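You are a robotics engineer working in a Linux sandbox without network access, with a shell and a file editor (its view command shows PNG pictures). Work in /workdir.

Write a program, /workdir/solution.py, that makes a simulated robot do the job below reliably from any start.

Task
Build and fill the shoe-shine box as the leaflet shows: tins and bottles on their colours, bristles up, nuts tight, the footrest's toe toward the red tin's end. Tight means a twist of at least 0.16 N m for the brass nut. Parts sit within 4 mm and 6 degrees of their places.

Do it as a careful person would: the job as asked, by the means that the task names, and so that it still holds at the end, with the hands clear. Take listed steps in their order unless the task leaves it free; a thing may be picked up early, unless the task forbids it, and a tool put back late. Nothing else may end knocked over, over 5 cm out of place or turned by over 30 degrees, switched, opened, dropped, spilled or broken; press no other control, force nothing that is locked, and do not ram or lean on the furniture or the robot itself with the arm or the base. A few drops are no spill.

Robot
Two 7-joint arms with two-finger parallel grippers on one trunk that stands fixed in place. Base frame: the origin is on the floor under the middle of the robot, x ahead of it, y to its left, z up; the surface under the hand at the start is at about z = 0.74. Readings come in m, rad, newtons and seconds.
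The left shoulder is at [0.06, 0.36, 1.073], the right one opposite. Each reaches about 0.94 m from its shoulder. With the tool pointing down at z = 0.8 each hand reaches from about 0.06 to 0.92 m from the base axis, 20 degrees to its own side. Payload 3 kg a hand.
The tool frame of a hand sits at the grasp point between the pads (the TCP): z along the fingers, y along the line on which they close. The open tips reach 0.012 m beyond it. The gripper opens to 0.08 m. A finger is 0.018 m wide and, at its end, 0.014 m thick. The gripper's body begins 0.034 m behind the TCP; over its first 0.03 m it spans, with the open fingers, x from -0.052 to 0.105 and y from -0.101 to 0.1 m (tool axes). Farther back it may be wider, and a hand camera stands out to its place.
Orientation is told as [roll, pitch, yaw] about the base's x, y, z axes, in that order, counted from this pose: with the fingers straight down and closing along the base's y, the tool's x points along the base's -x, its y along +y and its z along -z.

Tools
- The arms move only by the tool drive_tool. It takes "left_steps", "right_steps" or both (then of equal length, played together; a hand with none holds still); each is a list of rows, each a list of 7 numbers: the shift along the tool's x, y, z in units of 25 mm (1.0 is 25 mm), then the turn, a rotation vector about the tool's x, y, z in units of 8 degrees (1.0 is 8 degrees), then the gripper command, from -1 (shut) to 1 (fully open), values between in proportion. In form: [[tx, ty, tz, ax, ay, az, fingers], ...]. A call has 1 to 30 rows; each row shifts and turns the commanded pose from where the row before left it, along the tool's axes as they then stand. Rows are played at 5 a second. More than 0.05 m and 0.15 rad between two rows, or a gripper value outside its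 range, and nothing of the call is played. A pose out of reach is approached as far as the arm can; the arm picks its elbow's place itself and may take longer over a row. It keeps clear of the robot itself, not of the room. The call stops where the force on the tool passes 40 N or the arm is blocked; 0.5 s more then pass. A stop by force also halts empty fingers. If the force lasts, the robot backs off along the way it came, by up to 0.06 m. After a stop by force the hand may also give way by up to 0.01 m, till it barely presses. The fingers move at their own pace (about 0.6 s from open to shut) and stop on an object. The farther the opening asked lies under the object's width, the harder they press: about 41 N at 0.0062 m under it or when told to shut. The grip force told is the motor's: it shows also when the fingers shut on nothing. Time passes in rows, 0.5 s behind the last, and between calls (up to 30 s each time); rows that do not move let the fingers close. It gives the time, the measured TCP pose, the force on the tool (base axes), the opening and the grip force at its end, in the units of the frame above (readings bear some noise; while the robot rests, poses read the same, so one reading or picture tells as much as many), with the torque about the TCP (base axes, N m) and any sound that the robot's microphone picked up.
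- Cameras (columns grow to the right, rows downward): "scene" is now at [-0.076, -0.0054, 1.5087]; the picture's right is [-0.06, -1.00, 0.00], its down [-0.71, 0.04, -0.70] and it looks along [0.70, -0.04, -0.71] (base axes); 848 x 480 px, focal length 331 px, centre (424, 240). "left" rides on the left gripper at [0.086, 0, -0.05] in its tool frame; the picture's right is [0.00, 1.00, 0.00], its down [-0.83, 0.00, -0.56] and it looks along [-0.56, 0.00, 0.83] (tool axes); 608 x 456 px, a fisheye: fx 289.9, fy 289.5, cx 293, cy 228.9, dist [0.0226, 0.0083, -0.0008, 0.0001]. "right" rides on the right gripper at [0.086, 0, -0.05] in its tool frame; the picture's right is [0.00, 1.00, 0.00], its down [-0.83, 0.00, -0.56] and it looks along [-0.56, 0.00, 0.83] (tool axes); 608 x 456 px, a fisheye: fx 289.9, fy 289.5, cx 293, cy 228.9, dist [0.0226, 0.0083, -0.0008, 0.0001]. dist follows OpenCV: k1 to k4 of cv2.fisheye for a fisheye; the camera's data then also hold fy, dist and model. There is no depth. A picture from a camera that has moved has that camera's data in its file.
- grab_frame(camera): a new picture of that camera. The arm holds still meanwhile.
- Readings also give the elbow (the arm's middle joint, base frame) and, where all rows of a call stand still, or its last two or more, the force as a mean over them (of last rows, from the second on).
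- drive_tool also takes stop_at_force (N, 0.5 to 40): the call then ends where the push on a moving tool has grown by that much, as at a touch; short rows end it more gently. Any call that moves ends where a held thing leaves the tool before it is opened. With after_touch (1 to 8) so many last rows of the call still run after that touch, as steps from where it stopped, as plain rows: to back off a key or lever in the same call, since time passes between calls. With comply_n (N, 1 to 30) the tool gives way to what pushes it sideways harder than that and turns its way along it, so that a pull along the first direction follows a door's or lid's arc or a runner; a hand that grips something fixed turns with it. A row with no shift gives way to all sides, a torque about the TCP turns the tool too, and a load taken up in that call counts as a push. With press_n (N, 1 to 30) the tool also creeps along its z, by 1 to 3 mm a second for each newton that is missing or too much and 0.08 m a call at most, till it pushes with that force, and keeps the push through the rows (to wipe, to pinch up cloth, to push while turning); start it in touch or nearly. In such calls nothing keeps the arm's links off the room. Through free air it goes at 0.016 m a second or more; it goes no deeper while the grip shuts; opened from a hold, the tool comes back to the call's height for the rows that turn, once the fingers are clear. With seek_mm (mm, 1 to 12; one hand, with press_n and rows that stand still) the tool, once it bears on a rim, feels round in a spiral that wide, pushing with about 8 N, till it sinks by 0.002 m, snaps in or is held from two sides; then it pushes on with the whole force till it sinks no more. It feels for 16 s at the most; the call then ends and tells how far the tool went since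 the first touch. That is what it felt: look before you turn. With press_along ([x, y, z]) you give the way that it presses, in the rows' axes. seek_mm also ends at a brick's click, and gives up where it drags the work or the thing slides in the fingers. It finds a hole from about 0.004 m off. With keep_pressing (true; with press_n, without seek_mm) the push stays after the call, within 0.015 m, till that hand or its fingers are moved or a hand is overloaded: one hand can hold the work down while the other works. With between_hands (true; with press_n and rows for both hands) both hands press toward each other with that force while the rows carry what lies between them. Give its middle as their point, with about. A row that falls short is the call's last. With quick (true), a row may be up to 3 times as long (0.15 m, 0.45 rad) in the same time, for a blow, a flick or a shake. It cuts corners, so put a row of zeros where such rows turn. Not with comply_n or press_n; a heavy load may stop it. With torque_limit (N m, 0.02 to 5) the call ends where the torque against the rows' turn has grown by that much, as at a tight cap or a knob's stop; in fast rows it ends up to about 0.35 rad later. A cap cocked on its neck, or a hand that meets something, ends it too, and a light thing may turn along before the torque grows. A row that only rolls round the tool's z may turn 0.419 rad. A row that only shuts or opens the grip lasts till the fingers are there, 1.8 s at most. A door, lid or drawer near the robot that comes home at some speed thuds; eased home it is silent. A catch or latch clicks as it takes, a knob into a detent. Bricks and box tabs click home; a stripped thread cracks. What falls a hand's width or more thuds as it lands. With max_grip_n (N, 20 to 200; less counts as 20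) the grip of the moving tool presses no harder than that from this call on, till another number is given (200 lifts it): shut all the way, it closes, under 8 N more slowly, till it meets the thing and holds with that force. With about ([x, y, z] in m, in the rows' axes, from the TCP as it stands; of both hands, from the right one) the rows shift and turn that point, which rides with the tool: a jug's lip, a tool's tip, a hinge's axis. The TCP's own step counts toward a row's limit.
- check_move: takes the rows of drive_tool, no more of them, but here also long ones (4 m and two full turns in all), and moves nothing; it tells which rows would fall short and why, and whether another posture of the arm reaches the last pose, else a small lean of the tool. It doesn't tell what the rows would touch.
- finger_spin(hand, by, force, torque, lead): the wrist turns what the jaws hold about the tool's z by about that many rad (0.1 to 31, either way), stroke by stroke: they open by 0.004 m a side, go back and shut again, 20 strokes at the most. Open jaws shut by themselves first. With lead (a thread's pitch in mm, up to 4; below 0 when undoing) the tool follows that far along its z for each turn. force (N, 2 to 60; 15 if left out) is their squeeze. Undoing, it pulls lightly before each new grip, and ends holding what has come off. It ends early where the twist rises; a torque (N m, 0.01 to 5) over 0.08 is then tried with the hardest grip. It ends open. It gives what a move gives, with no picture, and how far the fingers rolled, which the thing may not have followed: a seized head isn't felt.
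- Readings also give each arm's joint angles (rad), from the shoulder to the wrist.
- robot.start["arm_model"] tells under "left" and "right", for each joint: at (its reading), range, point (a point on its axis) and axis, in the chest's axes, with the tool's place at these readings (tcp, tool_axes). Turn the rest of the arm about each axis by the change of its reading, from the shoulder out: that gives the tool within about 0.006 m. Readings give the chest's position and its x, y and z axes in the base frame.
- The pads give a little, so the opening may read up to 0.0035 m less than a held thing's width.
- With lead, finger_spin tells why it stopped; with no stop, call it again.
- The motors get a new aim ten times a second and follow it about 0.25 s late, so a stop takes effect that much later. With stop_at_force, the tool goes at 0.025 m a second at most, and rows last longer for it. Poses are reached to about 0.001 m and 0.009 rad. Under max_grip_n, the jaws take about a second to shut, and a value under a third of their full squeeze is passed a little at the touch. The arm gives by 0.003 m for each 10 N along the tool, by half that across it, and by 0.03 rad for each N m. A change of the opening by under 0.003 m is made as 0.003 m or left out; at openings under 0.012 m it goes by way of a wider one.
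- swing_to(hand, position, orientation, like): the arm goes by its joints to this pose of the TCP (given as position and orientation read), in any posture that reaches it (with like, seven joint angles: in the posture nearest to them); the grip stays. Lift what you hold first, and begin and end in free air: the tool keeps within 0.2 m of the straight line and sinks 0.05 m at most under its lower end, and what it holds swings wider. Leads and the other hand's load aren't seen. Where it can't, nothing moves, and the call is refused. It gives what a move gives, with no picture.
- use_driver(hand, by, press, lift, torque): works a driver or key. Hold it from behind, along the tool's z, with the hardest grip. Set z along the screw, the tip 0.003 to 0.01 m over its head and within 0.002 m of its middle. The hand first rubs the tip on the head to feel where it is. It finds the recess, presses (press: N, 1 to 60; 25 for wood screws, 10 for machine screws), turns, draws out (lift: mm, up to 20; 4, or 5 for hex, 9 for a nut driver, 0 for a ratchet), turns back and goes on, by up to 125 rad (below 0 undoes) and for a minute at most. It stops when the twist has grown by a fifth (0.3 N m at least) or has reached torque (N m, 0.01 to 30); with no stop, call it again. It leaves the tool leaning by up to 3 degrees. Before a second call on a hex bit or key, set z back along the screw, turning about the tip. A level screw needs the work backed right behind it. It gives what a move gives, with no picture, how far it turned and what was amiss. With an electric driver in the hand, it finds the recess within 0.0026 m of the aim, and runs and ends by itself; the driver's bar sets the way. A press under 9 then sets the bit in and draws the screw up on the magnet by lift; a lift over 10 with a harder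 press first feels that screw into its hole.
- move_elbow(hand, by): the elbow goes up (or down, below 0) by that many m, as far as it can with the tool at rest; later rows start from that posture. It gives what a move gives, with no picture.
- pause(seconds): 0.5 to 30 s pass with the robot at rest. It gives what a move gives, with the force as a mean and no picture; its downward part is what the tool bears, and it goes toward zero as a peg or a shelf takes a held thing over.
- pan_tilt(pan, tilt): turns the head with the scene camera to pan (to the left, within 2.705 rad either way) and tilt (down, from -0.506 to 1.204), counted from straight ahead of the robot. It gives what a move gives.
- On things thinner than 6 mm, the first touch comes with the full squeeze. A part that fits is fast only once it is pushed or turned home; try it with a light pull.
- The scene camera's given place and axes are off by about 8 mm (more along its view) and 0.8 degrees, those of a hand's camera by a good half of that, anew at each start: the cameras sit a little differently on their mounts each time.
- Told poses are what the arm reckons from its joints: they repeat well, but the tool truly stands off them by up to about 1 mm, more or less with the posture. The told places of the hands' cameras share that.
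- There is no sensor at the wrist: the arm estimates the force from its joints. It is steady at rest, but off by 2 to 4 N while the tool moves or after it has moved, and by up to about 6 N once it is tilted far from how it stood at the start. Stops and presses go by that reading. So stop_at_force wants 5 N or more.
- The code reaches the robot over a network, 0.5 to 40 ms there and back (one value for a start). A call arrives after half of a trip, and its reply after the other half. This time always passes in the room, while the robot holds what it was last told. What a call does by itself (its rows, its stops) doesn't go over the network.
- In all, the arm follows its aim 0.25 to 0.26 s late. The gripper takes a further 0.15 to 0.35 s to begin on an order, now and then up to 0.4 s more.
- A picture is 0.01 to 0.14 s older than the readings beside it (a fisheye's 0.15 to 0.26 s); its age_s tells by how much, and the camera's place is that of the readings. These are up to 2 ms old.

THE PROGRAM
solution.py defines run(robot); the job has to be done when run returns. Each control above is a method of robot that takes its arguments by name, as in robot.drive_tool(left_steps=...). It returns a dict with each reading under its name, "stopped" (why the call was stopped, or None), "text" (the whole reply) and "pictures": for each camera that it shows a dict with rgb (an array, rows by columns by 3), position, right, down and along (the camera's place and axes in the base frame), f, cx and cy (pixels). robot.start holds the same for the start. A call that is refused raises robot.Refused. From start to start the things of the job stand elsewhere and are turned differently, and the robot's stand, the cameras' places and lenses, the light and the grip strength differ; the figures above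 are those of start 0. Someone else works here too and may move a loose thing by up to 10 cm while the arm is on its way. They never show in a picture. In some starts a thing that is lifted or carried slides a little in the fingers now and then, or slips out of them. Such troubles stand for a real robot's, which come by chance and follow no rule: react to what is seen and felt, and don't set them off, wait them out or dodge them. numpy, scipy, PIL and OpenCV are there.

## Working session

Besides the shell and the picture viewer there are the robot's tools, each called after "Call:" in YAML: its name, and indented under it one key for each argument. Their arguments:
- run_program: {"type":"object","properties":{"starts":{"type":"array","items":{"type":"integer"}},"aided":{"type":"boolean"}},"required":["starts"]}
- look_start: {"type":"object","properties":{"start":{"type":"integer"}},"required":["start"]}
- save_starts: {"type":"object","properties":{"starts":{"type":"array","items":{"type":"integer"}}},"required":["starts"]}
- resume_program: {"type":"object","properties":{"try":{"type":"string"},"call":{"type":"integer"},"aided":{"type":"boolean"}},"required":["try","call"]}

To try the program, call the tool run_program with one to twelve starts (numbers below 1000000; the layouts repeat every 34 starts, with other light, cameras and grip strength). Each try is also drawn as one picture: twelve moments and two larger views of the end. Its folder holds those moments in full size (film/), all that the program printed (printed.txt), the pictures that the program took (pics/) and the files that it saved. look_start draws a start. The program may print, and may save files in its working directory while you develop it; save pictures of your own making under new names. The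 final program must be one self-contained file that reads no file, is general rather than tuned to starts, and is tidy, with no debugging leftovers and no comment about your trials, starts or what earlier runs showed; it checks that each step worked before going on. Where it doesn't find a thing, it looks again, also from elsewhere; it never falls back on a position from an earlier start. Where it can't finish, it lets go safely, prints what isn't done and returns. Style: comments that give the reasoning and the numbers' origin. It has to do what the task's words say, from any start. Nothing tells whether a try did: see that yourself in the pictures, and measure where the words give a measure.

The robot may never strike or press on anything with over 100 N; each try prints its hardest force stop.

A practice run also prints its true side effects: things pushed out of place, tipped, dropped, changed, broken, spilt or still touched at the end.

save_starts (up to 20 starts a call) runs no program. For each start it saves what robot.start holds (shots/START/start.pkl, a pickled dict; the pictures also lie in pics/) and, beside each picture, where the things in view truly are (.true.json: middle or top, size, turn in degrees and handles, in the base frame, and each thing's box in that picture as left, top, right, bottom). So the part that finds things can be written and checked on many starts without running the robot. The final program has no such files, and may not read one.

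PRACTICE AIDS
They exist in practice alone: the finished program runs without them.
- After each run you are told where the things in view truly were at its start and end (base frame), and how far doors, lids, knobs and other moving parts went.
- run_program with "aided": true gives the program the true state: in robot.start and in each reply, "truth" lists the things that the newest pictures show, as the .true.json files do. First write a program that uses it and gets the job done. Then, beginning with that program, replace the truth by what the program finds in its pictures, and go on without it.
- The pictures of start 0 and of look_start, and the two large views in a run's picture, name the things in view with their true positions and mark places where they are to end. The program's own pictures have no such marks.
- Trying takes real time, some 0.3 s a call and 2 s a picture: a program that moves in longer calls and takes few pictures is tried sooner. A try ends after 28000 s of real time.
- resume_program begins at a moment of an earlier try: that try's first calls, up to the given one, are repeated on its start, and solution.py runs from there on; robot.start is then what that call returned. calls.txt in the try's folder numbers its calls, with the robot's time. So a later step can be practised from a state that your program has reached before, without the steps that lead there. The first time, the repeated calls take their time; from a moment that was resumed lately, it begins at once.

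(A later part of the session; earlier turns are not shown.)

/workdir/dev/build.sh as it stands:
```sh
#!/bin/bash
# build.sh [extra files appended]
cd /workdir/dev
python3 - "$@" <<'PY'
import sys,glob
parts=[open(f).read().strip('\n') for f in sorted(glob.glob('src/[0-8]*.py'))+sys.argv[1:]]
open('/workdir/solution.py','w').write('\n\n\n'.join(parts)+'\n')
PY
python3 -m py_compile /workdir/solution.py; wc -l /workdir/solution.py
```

Call:
run_program:
  starts: [172,178,179,180,181,182,183,184,185,186,187,188]

```text
start 172: the program ran to its end; ended at 1777 s after 725 calls; force stops 0; side effects: none; picture: runs/037_start172/film.png
truly, at the start (base frame, m): side board middle [0.64, 0.31, 0.773], turned -90.0 degrees; end board middle [0.76, 0.265, 0.821], turned -90.0 degrees; side board middle [0.69, 0.31, 0.773], turned -90.0 degrees; end board middle [0.845, 0.365, 0.821], turned -90.0 degrees; pale divider middle [0.59, 0.31, 0.768], turned -90.0 degrees; small black polish tin middle [0.623, -0.184, 0.763], turned -19.0 degrees; small brown polish tin middle [0.665, -0.293, 0.763], turned -90.0 degrees; small red polish tin middle [0.698, -0.211, 0.763], turned -179.0 degrees; white lotion bottle middle [0.886, -0.179, 0.791], turned 39.0 degrees; blue lotion bottle middle [0.84, -0.255, 0.791], turned -90.0 degrees; round dauber middle [0.553, -0.477, 0.75], turned 179.0 degrees; buffing brush middle [0.835, -0.41, 0.768], turned 79.0 degrees; bridge board middle [0.595, 0.01, 0.769], turned -90.0 degrees; cast footrest middle [0.755, -0.331, 0.778], turned -90.0 degrees; brass nut middle [0.824, -0.321, 0.76], turned -92.0 degrees; brass nut middle [0.606, -0.42, 0.76], turned -83.0 degrees
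truly, at the end (base frame, m): side board middle [0.832, 0.01, 0.788], turned -90.0 degrees; end board middle [0.756, -0.117, 0.836], turned -180.0 degrees; side board middle [0.679, 0.009, 0.788], turned -90.0 degrees; end board middle [0.755, 0.138, 0.836], turned 0.0 degrees; pale divider middle [0.756, 0.01, 0.783], turned -90.0 degrees; small black polish tin middle [0.718, 0.083, 0.778], turned -7.0 degrees; small brown polish tin middle [0.719, 0.01, 0.778], turned -62.0 degrees; small red polish tin middle [0.719, -0.063, 0.778], turned 156.0 degrees; white lotion bottle middle [0.797, 0.099, 0.806], turned 52.0 degrees; blue lotion bottle middle [0.796, 0.051, 0.806], turned -124.0 degrees; round dauber middle [0.796, 0.01, 0.796], turned 174.0 degrees; buffing brush middle [0.791, -0.057, 0.783], turned 90.0 degrees; bridge board middle [0.755, 0.009, 0.884], turned -90.0 degrees; cast footrest middle [0.755, 0.008, 0.902], turned -90.0 degrees; brass nut middle [0.755, 0.138, 0.899], turned -55.0 degrees; brass nut middle [0.756, -0.117, 0.899], turned -58.0 degrees
Trying again: the side board did not come up with the hand.
The box is built and filled.

start 178: the program ran to its end; ended at 1536 s after 621 calls; force stops 0; side effects: none; picture: runs/037_start178/film.png
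truly, at the start (base frame, m): side board middle [0.54, 0.31, 0.773], turned -90.0 degrees; end board middle [0.66, 0.265, 0.821], turned -90.0 degrees; side board middle [0.59, 0.31, 0.773], turned -90.0 degrees; end board middle [0.745, 0.365, 0.821], turned -90.0 degrees; pale divider middle [0.49, 0.31, 0.768], turned -90.0 degrees; small black polish tin middle [0.535, -0.196, 0.763], turned 128.0 degrees; small brown polish tin middle [0.565, -0.293, 0.763], turned -90.0 degrees; small red polish tin middle [0.577, -0.408, 0.763], turned -91.0 degrees; white lotion bottle middle [0.723, -0.482, 0.754], turned 0.0 degrees; blue lotion bottle middle [0.74, -0.255, 0.791], turned -90.0 degrees; round dauber middle [0.635, -0.186, 0.781], turned -145.0 degrees; buffing brush middle [0.741, -0.336, 0.768], turned 7.0 degrees; bridge board middle [0.495, 0.01, 0.769], turned -90.0 degrees; cast footrest middle [0.655, -0.332, 0.778], turned -90.0 degrees; brass nut middle [0.499, -0.303, 0.76], turned 51.0 degrees; brass nut middle [0.488, -0.418, 0.76], turned 94.0 degrees
truly, at the end (base frame, m): side board middle [0.732, 0.009, 0.788], turned -90.0 degrees; end board middle [0.656, -0.118, 0.836], turned 180.0 degrees; side board middle [0.579, 0.009, 0.788], turned -90.0 degrees; end board middle [0.656, 0.137, 0.836], turned 0.0 degrees; pale divider middle [0.655, 0.01, 0.783], turned -90.0 degrees; small black polish tin middle [0.62, 0.083, 0.778], turned -154.0 degrees; small brown polish tin middle [0.619, 0.01, 0.778], turned -57.0 degrees; small red polish tin middle [0.619, -0.062, 0.778], turned -61.0 degrees; white lotion bottle middle [0.697, 0.097, 0.806], turned 178.0 degrees; blue lotion bottle middle [0.697, 0.052, 0.806], turned -72.0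 degrees; round dauber middle [0.697, 0.01, 0.796], turned -136.0 degrees; buffing brush middle [0.693, -0.056, 0.783], turned -90.0 degrees; bridge board middle [0.655, 0.01, 0.884], turned -90.0 degrees; cast footrest middle [0.656, 0.008, 0.902], turned -90.0 degrees; brass nut middle [0.656, -0.118, 0.899], turned 12.0 degrees; brass nut middle [0.656, 0.137, 0.899], turned 124.0 degrees
The box is built and filled.

start 179: the program ran to its end; ended at 1647 s after 677 calls; force stops 0; side effects: none; picture: runs/037_start179/film.png
truly, at the start (base frame, m): side board middle [0.54, 0.26, 0.773], turned -90.0 degrees; end board middle [0.66, 0.215, 0.821], turned -90.0 degrees; side board middle [0.59, 0.26, 0.773], turned -90.0 degrees; end board middle [0.745, 0.315, 0.821], turned -90.0 degrees; pale divider middle [0.49, 0.26, 0.768], turned -90.0 degrees; small black polish tin middle [0.641, -0.232, 0.763], turned -82.0 degrees; small brown polish tin middle [0.565, -0.343, 0.763], turned -90.0 degrees; small red polish tin middle [0.549, -0.488, 0.76], turned -85.0 degrees; white lotion bottle middle [0.838, -0.446, 0.754], turned 94.0 degrees; blue lotion bottle middle [0.502, -0.314, 0.791], turned -140.0 degrees; round dauber middle [0.699, -0.24, 0.781], turned 28.0 degrees; buffing brush middle [0.74, -0.415, 0.768], turned -90.0 degrees; bridge board middle [0.495, -0.04, 0.769], turned -90.0 degrees; cast footrest middle [0.655, -0.382, 0.778], turned -90.0 degrees; brass nut middle [0.593, -0.4, 0.76], turned -105.0 degrees; brass nut middle [0.49, -0.44, 0.763], turned -90.0 degrees
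truly, at the end (base frame, m): side board middle [0.732, -0.042, 0.788], turned -90.0 degrees; end board middle [0.655, -0.17, 0.836], turned -180.0 degrees; side board middle [0.58, -0.042, 0.788], turned -90.0 degrees; end board middle [0.655, 0.086, 0.836], turned 0.0 degrees; pale divider middle [0.656, -0.042, 0.783], turned -90.0 degrees; small black polish tin middle [0.618, 0.031, 0.778], turned 22.0 degrees; small brown polish tin middle [0.619, -0.041, 0.778], turned -37.0 degrees; small red polish tin middle [0.619, -0.114, 0.778], turned -80.0 degrees; white lotion bottle middle [0.697, 0.046, 0.806], turned -44.0 degrees; blue lotion bottle middle [0.696, 0.001, 0.806], turned -102.0 degrees; round dauber middle [0.697, -0.042, 0.796], turned 37.0 degrees; buffing brush middle [0.693, -0.108, 0.783], turned -90.0 degrees; bridge board middle [0.655, -0.041, 0.884], turned -90.0 degrees; cast footrest middle [0.655, -0.043, 0.902], turned -90.0 degrees; brass nut middle [0.655, -0.17, 0.899], turned -130.0 degrees; brass nut middle [0.655, 0.086, 0.899], turned -25.0 degrees
The box is built and filled.

start 180: the program ran to its end; ended at 1731 s after 726 calls; force stops 0; side effects: none; picture: runs/037_start180/film.png
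truly, at the start (base frame, m): side board middle [0.64, 0.21, 0.773], turned -90.0 degrees; end board middle [0.76, 0.165, 0.821], turned -90.0 degrees; side board middle [0.69, 0.21, 0.773], turned -90.0 degrees; end board middle [0.845, 0.265, 0.821], turned -90.0 degrees; pale divider middle [0.59, 0.21, 0.768], turned -90.0 degrees; small black polish tin middle [0.832, -0.297, 0.763], turned -129.0 degrees; small brown polish tin middle [0.588, -0.368, 0.763], turned 4.0 degrees; small red polish tin middle [0.677, -0.408, 0.763], turned 77.0 degrees; white lotion bottle middle [0.937, -0.517, 0.754], turned -90.0 degrees; blue lotion bottle middle [0.656, -0.516, 0.791], turned -43.0 degrees; round dauber middle [0.886, -0.457, 0.781], turned -77.0 degrees; buffing brush middle [0.84, -0.465, 0.768], turned -90.0 degrees; bridge board middle [0.595, -0.09, 0.769], turned -90.0 degrees; cast footrest middle [0.755, -0.431, 0.778], turned -90.0 degrees; brass nut middle [0.717, -0.312, 0.76], turned -94.0 degrees; brass nut middle [0.59, -0.49, 0.763], turned -90.0 degrees
truly, at the end (base frame, m): side board middle [0.831, -0.091, 0.788], turned -90.0 degrees; end board middle [0.755, -0.217, 0.836], turned 0.0 degrees; side board middle [0.679, -0.09, 0.788], turned -90.0 degrees; end board middle [0.755, 0.038, 0.836], turned 0.0 degrees; pale divider middle [0.755, -0.09, 0.783], turned -90.0 degrees; small black polish tin middle [0.719, -0.016, 0.778], turned -158.0 degrees; small brown polish tin middle [0.72, -0.089, 0.778], turned 28.0 degrees; small red polish tin middle [0.719, -0.162, 0.778], turned 112.0 degrees; white lotion bottle middle [0.796, -0.001, 0.806], turned 47.0 degrees; blue lotion bottle middle [0.796, -0.048, 0.806], turned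 -62.0 degrees; round dauber middle [0.797, -0.09, 0.796], turned -4.0 degrees; buffing brush middle [0.792, -0.157, 0.783], turned 90.0 degrees; bridge board middle [0.755, -0.089, 0.884], turned -90.0 degrees; cast footrest middle [0.756, -0.091, 0.902], turned -90.0 degrees; brass nut middle [0.755, 0.038, 0.899], turned -167.0 degrees; brass nut middle [0.755, -0.217, 0.899], turned -153.0 degrees
The box is built and filled.

start 181: the program ran to its end; ended at 1600 s after 650 calls; force stops 0; side effects: none; picture: runs/037_start181/film.png
truly, at the start (base frame, m): side board middle [0.64, 0.31, 0.773], turned -90.0 degrees; end board middle [0.76, 0.265, 0.821], turned -90.0 degrees; side board middle [0.69, 0.31, 0.773], turned -90.0 degrees; end board middle [0.845, 0.365, 0.821], turned -90.0 degrees; pale divider middle [0.59, 0.31, 0.768], turned -90.0 degrees; small black polish tin middle [0.665, -0.205, 0.763], turned -90.0 degrees; small brown polish tin middle [0.665, -0.293, 0.763], turned -90.0 degrees; small red polish tin middle [0.665, -0.381, 0.763], turned -90.0 degrees; white lotion bottle middle [0.573, -0.236, 0.791], turned 170.0 degrees; blue lotion bottle middle [0.586, -0.287, 0.791], turned -86.0 degrees; round dauber middle [0.883, -0.163, 0.781], turned -58.0 degrees; buffing brush middle [0.84, -0.365, 0.768], turned -90.0 degrees; bridge board middle [0.595, 0.01, 0.769], turned -90.0 degrees; cast footrest middle [0.755, -0.332, 0.778], turned -90.0 degrees; brass nut middle [0.59, -0.335, 0.763], turned -90.0 degrees; brass nut middle [0.595, -0.423, 0.76], turned -51.0 degrees
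truly, at the end (base frame, m): side board middle [0.83, 0.009, 0.788], turned -90.0 degrees; end board middle [0.754, -0.118, 0.836], turned 180.0 degrees; side board middle [0.678, 0.01, 0.788], turned -90.0 degrees; end board middle [0.755, 0.138, 0.836], turned 0.0 degrees; pale divider middle [0.755, 0.009, 0.783], turned -90.0 degrees; small black polish tin middle [0.718, 0.084, 0.778], turned -90.0 degrees; small brown polish tin middle [0.718, 0.01, 0.778], turned -140.0 degrees; small red polish tin middle [0.718, -0.062, 0.778], turned -84.0 degrees; white lotion bottle middle [0.797, 0.098, 0.806], turned -168.0 degrees; blue lotion bottle middle [0.796, 0.053, 0.806], turned -109.0 degrees; round dauber middle [0.796, 0.009, 0.796], turned -26.0 degrees; buffing brush middle [0.792, -0.056, 0.783], turned -90.0 degrees; bridge board middle [0.754, 0.009, 0.884], turned -90.0 degrees; cast footrest middle [0.754, 0.007, 0.902], turned -90.0 degrees; brass nut middle [0.754, -0.118, 0.899], turned -155.0 degrees; brass nut middle [0.755, 0.138, 0.899], turned -18.0 degrees
The box is built and filled.

start 182: the program ran to its end; ended at 1748 s after 700 calls; force stops 0; side effects: none; picture: runs/037_start182/film.png
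truly, at the start (base frame, m): side board middle [0.64, 0.16, 0.773], turned -90.0 degrees; end board middle [0.76, 0.115, 0.821], turned -90.0 degrees; side board middle [0.69, 0.16, 0.773], turned -90.0 degrees; end board middle [0.845, 0.215, 0.821], turned -90.0 degrees; pale divider middle [0.59, 0.16, 0.768], turned -90.0 degrees; small black polish tin middle [0.564, -0.462, 0.763], turned -43.0 degrees; small brown polish tin middle [0.592, -0.378, 0.763], turned 156.0 degrees; small red polish tin middle [0.665, -0.531, 0.763], turned -90.0 degrees; white lotion bottle middle [0.928, -0.309, 0.776], turned -107.0 degrees; blue lotion bottle middle [0.631, -0.456, 0.791], turned -16.0 degrees; round dauber middle [0.884, -0.361, 0.781], turned -177.0 degrees; buffing brush middle [0.837, -0.446, 0.768], turned 1.0 degrees; bridge board middle [0.595, -0.14, 0.769], turned -90.0 degrees; cast footrest middle [0.828, -0.574, 0.775], turned -10.0 degrees; brass nut middle [0.821, -0.361, 0.76], turned 10.0 degrees; brass nut middle [0.59, -0.54, 0.763], turned -90.0 degrees
truly, at the end (base frame, m): side board middle [0.832, -0.139, 0.788], turned -90.0 degrees; end board middle [0.755, -0.268, 0.836], turned -180.0 degrees; side board middle [0.679, -0.141, 0.788], turned -90.0 degrees; end board middle [0.755, -0.012, 0.836], turned 0.0 degrees; pale divider middle [0.756, -0.141, 0.783], turned -90.0 degrees; small black polish tin middle [0.719, -0.067, 0.778], turned 72.0 degrees; small brown polish tin middle [0.718, -0.139, 0.778], turned 145.0 degrees; small red polish tin middle [0.718, -0.212, 0.778], turned -87.0 degrees; white lotion bottle middle [0.796, -0.051, 0.806], turned 10.0 degrees; blue lotion bottle middle [0.796, -0.097, 0.806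], turned -38.0 degrees; round dauber middle [0.796, -0.14, 0.796], turned -112.0 degrees; buffing brush middle [0.793, -0.207, 0.783], turned 90.0 degrees; bridge board middle [0.754, -0.14, 0.884], turned -90.0 degrees; cast footrest middle [0.755, -0.142, 0.902], turned -91.0 degrees; brass nut middle [0.755, -0.012, 0.899], turned 43.0 degrees; brass nut middle [0.755, -0.268, 0.899], turned -112.0 degrees
Trying again: the right arm was stopped: stopped in row 5 (right hand): the held thing left the tool; the commanded pose is now the measured one.
The box is built and filled.

start 183: the program ran to its end; ended at 1436 s after 586 calls; force stops 0; side effects: none; picture: runs/037_start183/film.png
truly, at the start (base frame, m): side board middle [0.54, 0.31, 0.773], turned -90.0 degrees; end board middle [0.66, 0.265, 0.821], turned -90.0 degrees; side board middle [0.59, 0.31, 0.773], turned -90.0 degrees; end board middle [0.745, 0.365, 0.821], turned -90.0 degrees; pale divider middle [0.49, 0.31, 0.768], turned -90.0 degrees; small black polish tin middle [0.479, -0.206, 0.763], turned 37.0 degrees; small brown polish tin middle [0.588, -0.276, 0.763], turned -96.0 degrees; small red polish tin middle [0.565, -0.381, 0.763], turned -90.0 degrees; white lotion bottle middle [0.774, -0.177, 0.791], turned -170.0 degrees; blue lotion bottle middle [0.74, -0.255, 0.791], turned -90.0 degrees; round dauber middle [0.674, -0.183, 0.781], turned -81.0 degrees; buffing brush middle [0.751, -0.405, 0.768], turned -176.0 degrees; bridge board middle [0.495, 0.01, 0.769], turned -90.0 degrees; cast footrest middle [0.655, -0.331, 0.778], turned -90.0 degrees; brass nut middle [0.559, -0.211, 0.76], turned -44.0 degrees; brass nut middle [0.49, -0.39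, 0.763], turned -90.0 degrees
truly, at the end (base frame, m): side board middle [0.731, 0.009, 0.788], turned -90.0 degrees; end board middle [0.655, -0.118, 0.836], turned -180.0 degrees; side board middle [0.579, 0.009, 0.788], turned -90.0 degrees; end board middle [0.654, 0.138, 0.836], turned 0.0 degrees; pale divider middle [0.656, 0.01, 0.783], turned -90.0 degrees; small black polish tin middle [0.619, 0.083, 0.778], turned 58.0 degrees; small brown polish tin middle [0.618, 0.011, 0.778], turned -39.0 degrees; small red polish tin middle [0.619, -0.062, 0.778], turned -64.0 degrees; white lotion bottle middle [0.697, 0.099, 0.806], turned -139.0 degrees; blue lotion bottle middle [0.696, 0.053, 0.806], turned -65.0 degrees; round dauber middle [0.696, 0.01, 0.796], turned -16.0 degrees; buffing brush middle [0.692, -0.057, 0.783], turned -90.0 degrees; bridge board middle [0.655, 0.01, 0.884], turned -90.0 degrees; cast footrest middle [0.655, 0.008, 0.902], turned -90.0 degrees; brass nut middle [0.655, -0.118, 0.899], turned -34.0 degrees; brass nut middle [0.654, 0.138, 0.899], turned -20.0 degrees
The box is built and filled.

start 184: the program ran to its end; ended at 1764 s after 734 calls; force stops 0; side effects: none; picture: runs/037_start184/film.png
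truly, at the start (base frame, m): side board middle [0.54, 0.21, 0.773], turned -90.0 degrees; end board middle [0.66, 0.165, 0.821], turned -90.0 degrees; side board middle [0.59, 0.21, 0.773], turned -90.0 degrees; end board middle [0.745, 0.265, 0.821], turned -90.0 degrees; pale divider middle [0.49, 0.21, 0.768], turned -90.0 degrees; small black polish tin middle [0.493, -0.301, 0.763], turned 117.0 degrees; small brown polish tin middle [0.565, -0.393, 0.763], turned -90.0 degrees; small red polish tin middle [0.565, -0.481, 0.763], turned -90.0 degrees; white lotion bottle middle [0.755, -0.281, 0.791], turned -52.0 degrees; blue lotion bottle middle [0.74, -0.373, 0.791], turned -21.0 degrees; round dauber middle [0.646, -0.27, 0.781], turned 160.0 degrees; buffing brush middle [0.74, -0.465, 0.768], turned -90.0 degrees; bridge board middle [0.495, -0.09, 0.769], turned -90.0 degrees; cast footrest middle [0.655, -0.432, 0.778], turned -90.0 degrees; brass nut middle [0.495, -0.453, 0.76], turned -176.0 degrees; brass nut middle [0.495, -0.51, 0.76], turned 96.0 degrees
truly, at the end (base frame, m): side board middle [0.731, -0.089, 0.788], turned -90.0 degrees; end board middle [0.655, -0.218, 0.836], turned 180.0 degrees; side board middle [0.58, -0.091, 0.788], turned -90.0 degrees; end board middle [0.655, 0.038, 0.836], turned 0.0 degrees; pale divider middle [0.655, -0.09, 0.783], turned -90.0 degrees; small black polish tin middle [0.619, -0.016, 0.778], turned 126.0 degrees; small brown polish tin middle [0.619, -0.09, 0.778], turned -55.0 degrees; small red polish tin middle [0.619, -0.162, 0.778], turned -48.0 degrees; white lotion bottle middle [0.697, -0.001, 0.806], turned 30.0 degrees; blue lotion bottle middle [0.697, -0.048, 0.806], turned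 -1.0 degrees; round dauber middle [0.697, -0.09, 0.796], turned 163.0 degrees; buffing brush middle [0.693, -0.156, 0.783], turned -90.0 degrees; bridge board middle [0.655, -0.09, 0.884], turned -90.0 degrees; cast footrest middle [0.655, -0.092, 0.902], turned -89.0 degrees; brass nut middle [0.655, 0.038, 0.899], turned -124.0 degrees; brass nut middle [0.655, -0.218, 0.899], turned 36.0 degrees
Trying again: the right arm was stopped: stopped in row 4 (right hand): the held thing left the tool; the commanded pose is now the measured one.
Trying again: the hand does not get to where the white bottle goes.
Trying again: the right arm was stopped: stopped in row 4 (right hand): the held thing left the tool; the commanded pose is now the measured one.
The box is built and filled.

start 185: the program ran to its end; ended at 1585 s after 642 calls; force stops 0; side effects: none; picture: runs/037_start185/film.png
truly, at the start (base frame, m): side board middle [0.64, 0.16, 0.773], turned -90.0 degrees; end board middle [0.76, 0.115, 0.821], turned -90.0 degrees; side board middle [0.69, 0.16, 0.773], turned -90.0 degrees; end board middle [0.845, 0.215, 0.821], turned -90.0 degrees; pale divider middle [0.59, 0.16, 0.768], turned -90.0 degrees; small black polish tin middle [0.578, -0.349, 0.763], turned 104.0 degrees; small brown polish tin middle [0.665, -0.443, 0.763], turned -90.0 degrees; small red polish tin middle [0.665, -0.531, 0.763], turned -90.0 degrees; white lotion bottle middle [0.874, -0.365, 0.791], turned -85.0 degrees; blue lotion bottle middle [0.824, -0.395, 0.791], turned -33.0 degrees; round dauber middle [0.882, -0.473, 0.781], turned 73.0 degrees; buffing brush middle [0.845, -0.548, 0.768], turned 72.0 degrees; bridge board middle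 [0.595, -0.14, 0.769], turned -90.0 degrees; cast footrest middle [0.755, -0.481, 0.778], turned -90.0 degrees; brass nut middle [0.605, -0.434, 0.76], turned -145.0 degrees; brass nut middle [0.607, -0.578, 0.76], turned -66.0 degrees
truly, at the end (base frame, m): side board middle [0.831, -0.14, 0.788], turned -90.0 degrees; end board middle [0.756, -0.267, 0.836], turned 180.0 degrees; side board middle [0.679, -0.141, 0.788], turned -90.0 degrees; end board middle [0.755, -0.012, 0.836], turned 0.0 degrees; pale divider middle [0.755, -0.14, 0.783], turned -90.0 degrees; small black polish tin middle [0.719, -0.066, 0.778], turned 137.0 degrees; small brown polish tin middle [0.719, -0.139, 0.778], turned -58.0 degrees; small red polish tin middle [0.719, -0.212, 0.778], turned -51.0 degrees; white lotion bottle middle [0.796, -0.051, 0.806], turned -37.0 degrees; blue lotion bottle middle [0.796, -0.098, 0.806], turned -26.0 degrees; round dauber middle [0.795, -0.14, 0.796], turned 42.0 degrees; buffing brush middle [0.792, -0.206, 0.783], turned -91.0 degrees; bridge board middle [0.756, -0.139, 0.884], turned -90.0 degrees; cast footrest middle [0.756, -0.142, 0.902], turned -89.0 degrees; brass nut middle [0.755, -0.012, 0.899], turned -65.0 degrees; brass nut middle [0.756, -0.267, 0.899], turned -75.0 degrees
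The box is built and filled.

start 186: the program ran to its end; ended at 1870 s after 765 calls; force stops 0; side effects: none; picture: runs/037_start186/film.png
truly, at the start (base frame, m): side board middle [0.54, 0.16, 0.773], turned -90.0 degrees; end board middle [0.66, 0.115, 0.821], turned -90.0 degrees; side board middle [0.59, 0.16, 0.773], turned -90.0 degrees; end board middle [0.745, 0.215, 0.821], turned -90.0 degrees; pale divider middle [0.49, 0.16, 0.768], turned -90.0 degrees; small black polish tin middle [0.468, -0.339, 0.763], turned -164.0 degrees; small brown polish tin middle [0.571, -0.396, 0.763], turned -47.0 degrees; small red polish tin middle [0.565, -0.531, 0.763], turned -90.0 degrees; white lotion bottle middle [0.827, -0.307, 0.774], turned 64.0 degrees; blue lotion bottle middle [0.72, -0.429, 0.791], turned -8.0 degrees; round dauber middle [0.465, -0.508, 0.781], turned -171.0 degrees; buffing brush middle [0.74, -0.515, 0.768], turned -90.0 degrees; bridge board middle [0.495, -0.14, 0.769], turned -90.0 degrees; cast footrest middle [0.651, -0.559, 0.767], turned 84.0 degrees; brass nut middle [0.509, -0.465, 0.76], turned -66.0 degrees; brass nut middle [0.513, -0.556, 0.76], turned -179.0 degrees
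truly, at the end (base frame, m): side board middle [0.732, -0.138, 0.788], turned -90.0 degrees; end board middle [0.655, -0.267, 0.836], turned 180.0 degrees; side board middle [0.579, -0.139, 0.788], turned -90.0 degrees; end board middle [0.655, -0.011, 0.836], turned 0.0 degrees; pale divider middle [0.656, -0.14, 0.783], turned -90.0 degrees; small black polish tin middle [0.619, -0.066, 0.778], turned -76.0 degrees; small brown polish tin middle [0.619, -0.139, 0.778], turned -16.0 degrees; small red polish tin middle [0.619, -0.212, 0.778], turned -46.0 degrees; white lotion bottle middle [0.697, -0.052, 0.806], turned 179.0 degrees; blue lotion bottle middle [0.697, -0.097, 0.806], turned 26.0 degrees; round dauber middle [0.697, -0.139, 0.796], turned -104.0 degrees; buffing brush middle [0.692, -0.206, 0.783], turned -90.0 degrees; bridge board middle [0.654, -0.139, 0.884], turned -90.0 degrees; cast footrest middle [0.655, -0.14, 0.902], turned -89.0 degrees; brass nut middle [0.655, -0.011, 0.899], turned -54.0 degrees; brass nut middle [0.655, -0.267, 0.899], turned 70.0 degrees
Trying again: the nut did not come up with the hand.
Trying again: the right arm was stopped: stopped in row 17 (right hand): the held thing left the tool; the commanded pose is now the measured one.
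Trying again: the right arm was stopped: stopped in row 13 (right hand): the held thing left the tool; the commanded pose is now the measured one.
The box is built and filled.

start 187: the program ran to its end; ended at 1532 s after 617 calls; force stops 0; side effects: none; picture: runs/037_start187/film.png
truly, at the start (base frame, m): side board middle [0.54, 0.21, 0.773], turned -90.0 degrees; end board middle [0.66, 0.165, 0.821], turned -90.0 degrees; side board middle [0.59, 0.21, 0.773], turned -90.0 degrees; end board middle [0.745, 0.265, 0.821], turned -90.0 degrees; pale divider middle [0.49, 0.21, 0.768], turned -90.0 degrees; small black polish tin middle [0.565, -0.305, 0.763], turned -90.0 degrees; small brown polish tin middle [0.565, -0.393, 0.763], turned -90.0 degrees; small red polish tin middle [0.561, -0.462, 0.763], turned -91.0 degrees; white lotion bottle middle [0.74, -0.295, 0.791], turned -90.0 degrees; blue lotion bottle middle [0.746, -0.371, 0.791], turned 48.0 degrees; round dauber middle [0.776, -0.253, 0.781], turned -25.0 degrees; buffing brush middle [0.751, -0.507, 0.768], turned -97.0 degrees; bridge board middle [0.495, -0.09, 0.769], turned -90.0 degrees; cast footrest middle [0.621, -0.521, 0.766], turned -84.0 degrees; brass nut middle [0.489, -0.392, 0.76], turned -118.0 degrees; brass nut middle [0.725, -0.43, 0.76], turned -163.0 degrees
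truly, at the end (base frame, m): side board middle [0.732, -0.091, 0.788], turned -90.0 degrees; end board middle [0.655, -0.217, 0.836], turned 180.0 degrees; side board middle [0.579, -0.091, 0.788], turned -90.0 degrees; end board middle [0.655, 0.038, 0.836], turned 0.0 degrees; pale divider middle [0.655, -0.09, 0.783], turned -90.0 degrees; small black polish tin middle [0.62, -0.018, 0.778], turned -54.0 degrees; small brown polish tin middle [0.619, -0.09, 0.778], turned -92.0 degrees; small red polish tin middle [0.619, -0.162, 0.778], turned 18.0 degrees; white lotion bottle middle [0.697, -0.001, 0.806], turned -60.0 degrees; blue lotion bottle middle [0.697, -0.047, 0.806], turned 83.0 degrees; round dauber middle [0.696, -0.091, 0.796], turned 26.0 degrees; buffing brush middle [0.693, -0.157, 0.783], turned -90.0 degrees; bridge board middle [0.656, -0.09, 0.884], turned -90.0 degrees; cast footrest middle [0.655, -0.091, 0.902], turned -90.0 degrees; brass nut middle [0.655, 0.038, 0.899], turned -135.0 degrees; brass nut middle [0.655, -0.217, 0.899], turned 166.0 degrees
The box is built and filled.

start 188: the program ran to its end; ended at 1736 s after 708 calls; force stops 0; side effects: none; picture: runs/037_start188/film.png
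truly, at the start (base frame, m): side board middle [0.64, 0.21, 0.773], turned -90.0 degrees; end board middle [0.76, 0.165, 0.821], turned -90.0 degrees; side board middle [0.69, 0.21, 0.773], turned -90.0 degrees; end board middle [0.845, 0.265, 0.821], turned -90.0 degrees; pale divider middle [0.59, 0.21, 0.768], turned -90.0 degrees; small black polish tin middle [0.572, -0.281, 0.763], turned 57.0 degrees; small brown polish tin middle [0.683, -0.401, 0.763], turned -110.0 degrees; small red polish tin middle [0.67, -0.513, 0.763], turned -48.0 degrees; white lotion bottle middle [0.924, -0.305, 0.776], turned -88.0 degrees; blue lotion bottle middle [0.84, -0.355, 0.791], turned -90.0 degrees; round dauber middle [0.664, -0.261, 0.781], turned 81.0 degrees; buffing brush middle [0.849, -0.517, 0.768], turned -142.0 degrees; bridge board middle [0.595, -0.09, 0.769], turned -90.0 degrees; cast footrest middle [0.755, -0.431, 0.778], turned -90.0 degrees; brass nut middle [0.59, -0.435, 0.763], turned -90.0 degrees; brass nut middle [0.59, -0.49, 0.763], turned -90.0 degrees
truly, at the end (base frame, m): side board middle [0.832, -0.091, 0.788], turned -90.0 degrees; end board middle [0.755, -0.217, 0.836], turned 0.0 degrees; side board middle [0.679, -0.091, 0.788], turned -90.0 degrees; end board middle [0.756, 0.038, 0.836], turned 0.0 degrees; pale divider middle [0.756, -0.09, 0.783], turned -90.0 degrees; small black polish tin middle [0.718, -0.017, 0.778], turned 80.0 degrees; small brown polish tin middle [0.719, -0.089, 0.778], turned -76.0 degrees; small red polish tin middle [0.719, -0.161, 0.778], turned -11.0 degrees; white lotion bottle middle [0.796, -0.002, 0.806], turned -123.0 degrees; blue lotion bottle middle [0.797, -0.047, 0.806], turned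 -99.0 degrees; round dauber middle [0.797, -0.09, 0.796], turned 64.0 degrees; buffing brush middle [0.792, -0.156, 0.783], turned -90.0 degrees; bridge board middle [0.757, -0.09, 0.884], turned -90.0 degrees; cast footrest middle [0.757, -0.092, 0.902], turned -90.0 degrees; brass nut middle [0.755, -0.217, 0.899], turned -98.0 degrees; brass nut middle [0.756, 0.038, 0.899], turned -147.0 degrees
The box is built and filled.
```

```bash
cd /workdir/dev && diff -r src src_037 && echo same; ./build.sh; wc /workdir/solution.py; python -m pyflakes /workdir/solution.py 2>&1 | head; grep -n -i -E "trial|start [0-9]|run 0|debug|todo|open\(|imwrite|\.save\(|pickle" /workdir/solution.py | head -20
```

```text
same
2626 /workdir/solution.py
  2626  19107 140147 /workdir/solution.py
python3.13: No module named pyflakes
```

```bash
cd /workdir/dev && wc -l src/*; cat src/00_head.py src/10_geom.py
```

```text
    24 src/00_head.py
   223 src/10_geom.py
   109 src/20_shapes.py
   203 src/30_vision.py
    66 src/35_base.py
   119 src/40_world.py
   165 src/45_find.py
   292 src/47_scene.py
   243 src/50_arm.py
   493 src/60_plan.py
   100 src/65_places.py
   567 src/70_job.py
  2604 total
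"""Builds and fills the shoe-shine box.

The kit's parts are modelled by their shapes and colours. The head camera finds the base roughly; each hand's camera then
looks at it from four sides, which gives that arm the box's pose and its own camera's errors. The loose parts are found by
matching their shapes in the hands' pictures.

The leaflet's steps follow in their order: tins; brush, dauber and bottles; divider; side boards; end boards; bridge; nuts;
footrest. For each part a planner picks the hand and the grasp that have room both where the part stands and where it goes.
The part is looked at before it is taken, in the fingers, and once it is placed, and it is lowered until it is felt to sit.
The nuts are run down until they stand a tight nut's twist.

The job keeps no script of moves, only a scene of what is where. After a slip, a fall or a part that was moved, the scene is
brought up to date by looking, and the first step that is not done is planned anew.
"""

import functools
import itertools

import cv2
import numpy as np
from scipy.ndimage import maximum_filter
from scipy.optimize import least_squares
from scipy.spatial import cKDTree
from scipy.spatial.transform import Rotation
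# ---------------------------------------------------------------------------
# Poses are 4 x 4 matrices, lengths are metres unless they say mm.
# ---------------------------------------------------------------------------

MM = 0.001
DEG = np.pi / 180
UP = np.array([0.0, 0.0, 1.0])


def frame(position=(0, 0, 0), turn=(0, 0, 0)):
    """A pose from a position and a rotation vector."""
    T = np.eye(4)
    T[:3, :3] = cv2.Rodrigues(np.array(turn, float))[0]
    T[:3, 3] = position
    return T


def shift(x=0.0, y=0.0, z=0.0):
    return frame((x, y, z))


def turn(x=0.0, y=0.0, z=0.0):
    return frame(turn=(x, y, z))


def inverse(T):
    out = np.eye(4)
    out[:3, :3] = T[:3, :3].T
    out[:3, 3] = -T[:3, 3] @ T[:3, :3]
    return out


def carry(T, points):
    return np.asarray(points) @ T[:3, :3].T + T[:3, 3]


def rotation_vector(T):
    return Rotation.from_matrix(T[:3, :3]).as_rotvec()


def nudged(T, move=(0, 0, 0), spin=(0, 0, 0), about=None):
    """T turned about a point (its own origin if none) and moved, both in the outer axes."""
    about = T[:3, 3] if about is None else np.asarray(about)
    return frame(about + move, spin) @ frame(-about) @ T


def between(A, B, share):
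    """The pose that lies this share of the way from A to B."""
    return nudged(A, share * (B[:3, 3] - A[:3, 3]), share * rotation_vector(B @ inverse(A)))


def apart(A, B):
    """Distance and angle between two poses."""
    return np.linalg.norm(A[:3, 3] - B[:3, 3]), np.linalg.norm(rotation_vector(A @ inverse(B)))


def unit(v):
    return v / (np.linalg.norm(v, axis=-1, keepdims=True) + 1e-12)


def heading(v):
    return np.arctan2(v[1], v[0])


def tilt(T):
    """Angle between a thing's z axis and the vertical."""
    return np.arccos(np.clip(T[2, 2], -1, 1))


def wrapped(angle):
    return (angle + np.pi) % (2 * np.pi) - np.pi


# ---------------------------------------------------------------------------
# Shapes: every thing is a few convex solids. The same shape serves to find
# the thing in pictures, to tell what it hides and to keep the hands off it.
# ---------------------------------------------------------------------------

EDGE_STEP = 3 * MM   # spacing of the points on edges, about 6 px in a close picture
SKIN_STEP = 5 * MM   # spacing of the points on faces, well under a finger's thickness


def spread(a, b, step):
    """Evenly spaced points between a and b, without the ends."""
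    n = max(1, int(round(np.linalg.norm(b - a) / step)))
    return a + (b - a) * ((np.arange(n) + 0.5) / n)[:, None]


class Solid:
    """A convex body between two level outlines (mm, anticlockwise).

    rims tells whether the lower and the upper outline show as edges; they do not where the solid
    merges into another of the same colour. A solid that is not hiding only adds its edges: a
    painted disc, a hole's mouth or a low ring.
    """

    def __init__(self, low, high, z0, z1, colour=None, rims=(True, True), hiding=True):
        n = len(low)
        low = np.c_[low, np.full(n, z0)] * MM
        high = np.c_[high, np.full(n, z1)] * MM
        after = np.roll(np.arange(n), -1)
        sides = unit(np.cross(low[after] - low, high - low + UP * 1e-9))
        self.normals = np.vstack([sides, -UP, UP])
        self.offsets = np.r_[np.sum(sides * low, 1), -z0 * MM, z1 * MM]
        self.corners = np.vstack([low, high])
        self.colour, self.hiding = colour, hiding

        lines = [(high[i], high[after[i]], i, n + 1, rims[1]) for i in range(n)]
        if z1 > z0:
            lines += [(low[i], low[after[i]], i, n, rims[0]) for i in range(n)]
            lines += [(low[i], high[i], (i - 1) % n, i, sides[i - 1] @ sides[i] < 0.75) for i in range(n)]
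        # One row for each edge point: place, direction, the normals of its two faces, crease or not.
        self.edges = np.array([[*point, *unit(b - a), *self.normals[f if z1 > z0 else g], *self.normals[g], crease]
                               for a, b, f, g, crease in lines for point in spread(a, b, EDGE_STEP)])

        # One row for each skin point: place, normal.
        skin = []
        stride = max(1, int(SKIN_STEP / np.linalg.norm(low[after] - low, axis=1).max()))
        for i in range(0, n, stride):
            m = max(1, int(round(np.linalg.norm(low[after[i]] - low[i]) / SKIN_STEP)))
            for share in (np.arange(m) + 0.5) / m:
                ends = [ring[i] + share * (ring[after[i]] - ring[i]) for ring in (low, high)]
                skin += [[*point, *sides[i]] for point in spread(*ends, SKIN_STEP)]
        for ring, normal in ((low, -UP), (high, UP)):
            (x0, y0, z), (x1, y1, _) = ring.min(0), ring.max(0)
            grid = np.array([[x, y, z] for x in spread(np.r_[x0], np.r_[x1], SKIN_STEP)[:, 0]
                             for y in spread(np.r_[y0], np.r_[y1], SKIN_STEP)[:, 0]])
            inside = (grid @ sides.T <= self.offsets[:n]).all(1)
            skin += [[*point, *normal] for point in grid[inside]]
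        self.skin = np.array(skin)

    def depth(self, points):
        """How far the points lie inside (negative outside), by the nearest face."""
        return (self.offsets - points @ self.normals.T).min(-1)

    def hides(self, points, eye, grow):
        """Which of the points the solid, grown by so much, hides from the eye."""
        near = points @ self.normals.T - self.offsets - grow
        far = self.normals @ eye - self.offsets - grow
        with np.errstate(divide='ignore', invalid='ignore'):
            crossing = near / (near - far)
        enter = np.where(near > 0, np.where(far > 0, np.inf, crossing), 0).max(1)
        leave = np.where((near <= 0) & (far > 0), crossing, 1).min(1)
        return enter < leave


def circle(radius, x=0.0, y=0.0):
    n = int(np.clip(4 * round(radius / 2), 16, 48))
    angles = np.arange(n) * 2 * np.pi / n
    # The polygon is given the circle's mean radius.
    return np.c_[np.cos(angles), np.sin(angles)] * radius * (1 + (np.pi / n) ** 2 / 3) + (x, y)


def oblong(x0, x1, y0, y1):
    (x0, x1), (y0, y1) = sorted((x0, x1)), sorted((y0, y1))
    return np.array([[x0, y0], [x1, y0], [x1, y1], [x0, y1]], float)


def block(x0, x1, y0, y1, z0, z1, colour=None, **more):
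    outline = oblong(x0, x1, y0, y1)
    return Solid(outline, outline, z0, z1, colour, **more)


def rod(radius, z0, z1, colour=None, x=0.0, y=0.0, top=None, **more):
    outline = circle(radius, x, y)
    return Solid(outline, (outline - (x, y)) * (top or radius) / radius + (x, y), z0, z1, colour, **more)


def disc(radius, z, x=0.0, y=0.0, colour=None):
    return rod(radius, z, z, colour, x, y, hiding=False)


class Shape:
    def __init__(self, *solids):
        self.solids = solids
        self.bodies = [s for s in solids if s.hiding]
        self.edges = np.vstack([s.edges for s in solids])
        self.corners = np.vstack([s.corners for s in solids])
        self.low, self.high = self.corners.min(0), self.corners.max(0)
        self.centre = (self.low + self.high) / 2
        self.radius = np.linalg.norm(self.corners - self.centre, axis=1).max()
        skin = np.vstack([s.skin for s in solids])
        colours = np.concatenate([[s.colour or ''] * len(s.skin) for s in solids])
        outside = self.depth(skin[:, :3] + 0.3 * MM * skin[:, 3:]) < 0
        self.skin, self.colours = skin[outside], colours[outside]
        self.points = np.vstack([self.skin[:, :3], self.corners])

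    def depth(self, points):
        return np.max([s.depth(points) for s in self.bodies] + [np.full(points.shape[:-1], -1.0)], 0)

    def hides(self, points, eye, grow):
        hidden = np.zeros(len(points), bool)
        sight = points - eye
        for solid in self.bodies:
            # Only lines of sight that pass the solid's bounding ball need the full test.
            centre = solid.corners.mean(0)
            reach = np.linalg.norm(solid.corners - centre, axis=1).max() + 2 * abs(grow)
            share = np.clip(sight @ (centre - eye) / np.sum(sight * sight, 1), 0, 1)
            close = ~hidden & (np.linalg.norm(eye + share[:, None] * sight - centre, axis=1) < reach)
            if close.any():
                hidden[close] = solid.hides(points[close], eye, grow)
        return hidden

    def outline(self, eye):
        """The edge points that the eye sees: places, directions, and which lie on a silhouette."""
        e = self.edges
        sight = unit(eye - e[:, :3])
        one, other = np.sum(e[:, 6:9] * sight, 1), np.sum(e[:, 9:12] * sight, 1)
        silhouette = (one > 0) != (other > 0)
        chosen = np.flatnonzero(silhouette | ((e[:, 12] > 0) & (one > 0) & (other > 0)))
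        # Where a solid merges into the next, a line of sight just past its rim meets that one: no edge shows.
        aside = unit(np.cross(e[chosen, 3:6], sight[chosen]))
        aside *= np.sign(np.sum(aside * (e[chosen, 6:9] + e[chosen, 9:12]), 1))[:, None]
        chosen = chosen[(e[chosen, 12] > 0) | (self.depth(e[chosen, :3] + 0.3 * MM * aside - 1.5 * MM * sight[chosen]) < 0)]
        chosen = chosen[~self.hides(e[chosen, :3] + 0.6 * MM * sight[chosen], eye, -0.1 * MM)]
        return e[chosen, :3], e[chosen, 3:6], silhouette[chosen]

    def faces(self, eye):
        """The skin points that the eye sees squarely enough, and their colours."""
        sight = unit(eye - self.skin[:, :3])
        chosen = np.flatnonzero((np.sum(self.skin[:, 3:] * sight, 1) > 0.3) & (self.colours != ''))
        chosen = chosen[~self.hides(self.skin[chosen, :3] + 0.6 * MM * sight[chosen], eye, -0.1 * MM)]
        return self.skin[chosen, :3], self.colours[chosen]
```

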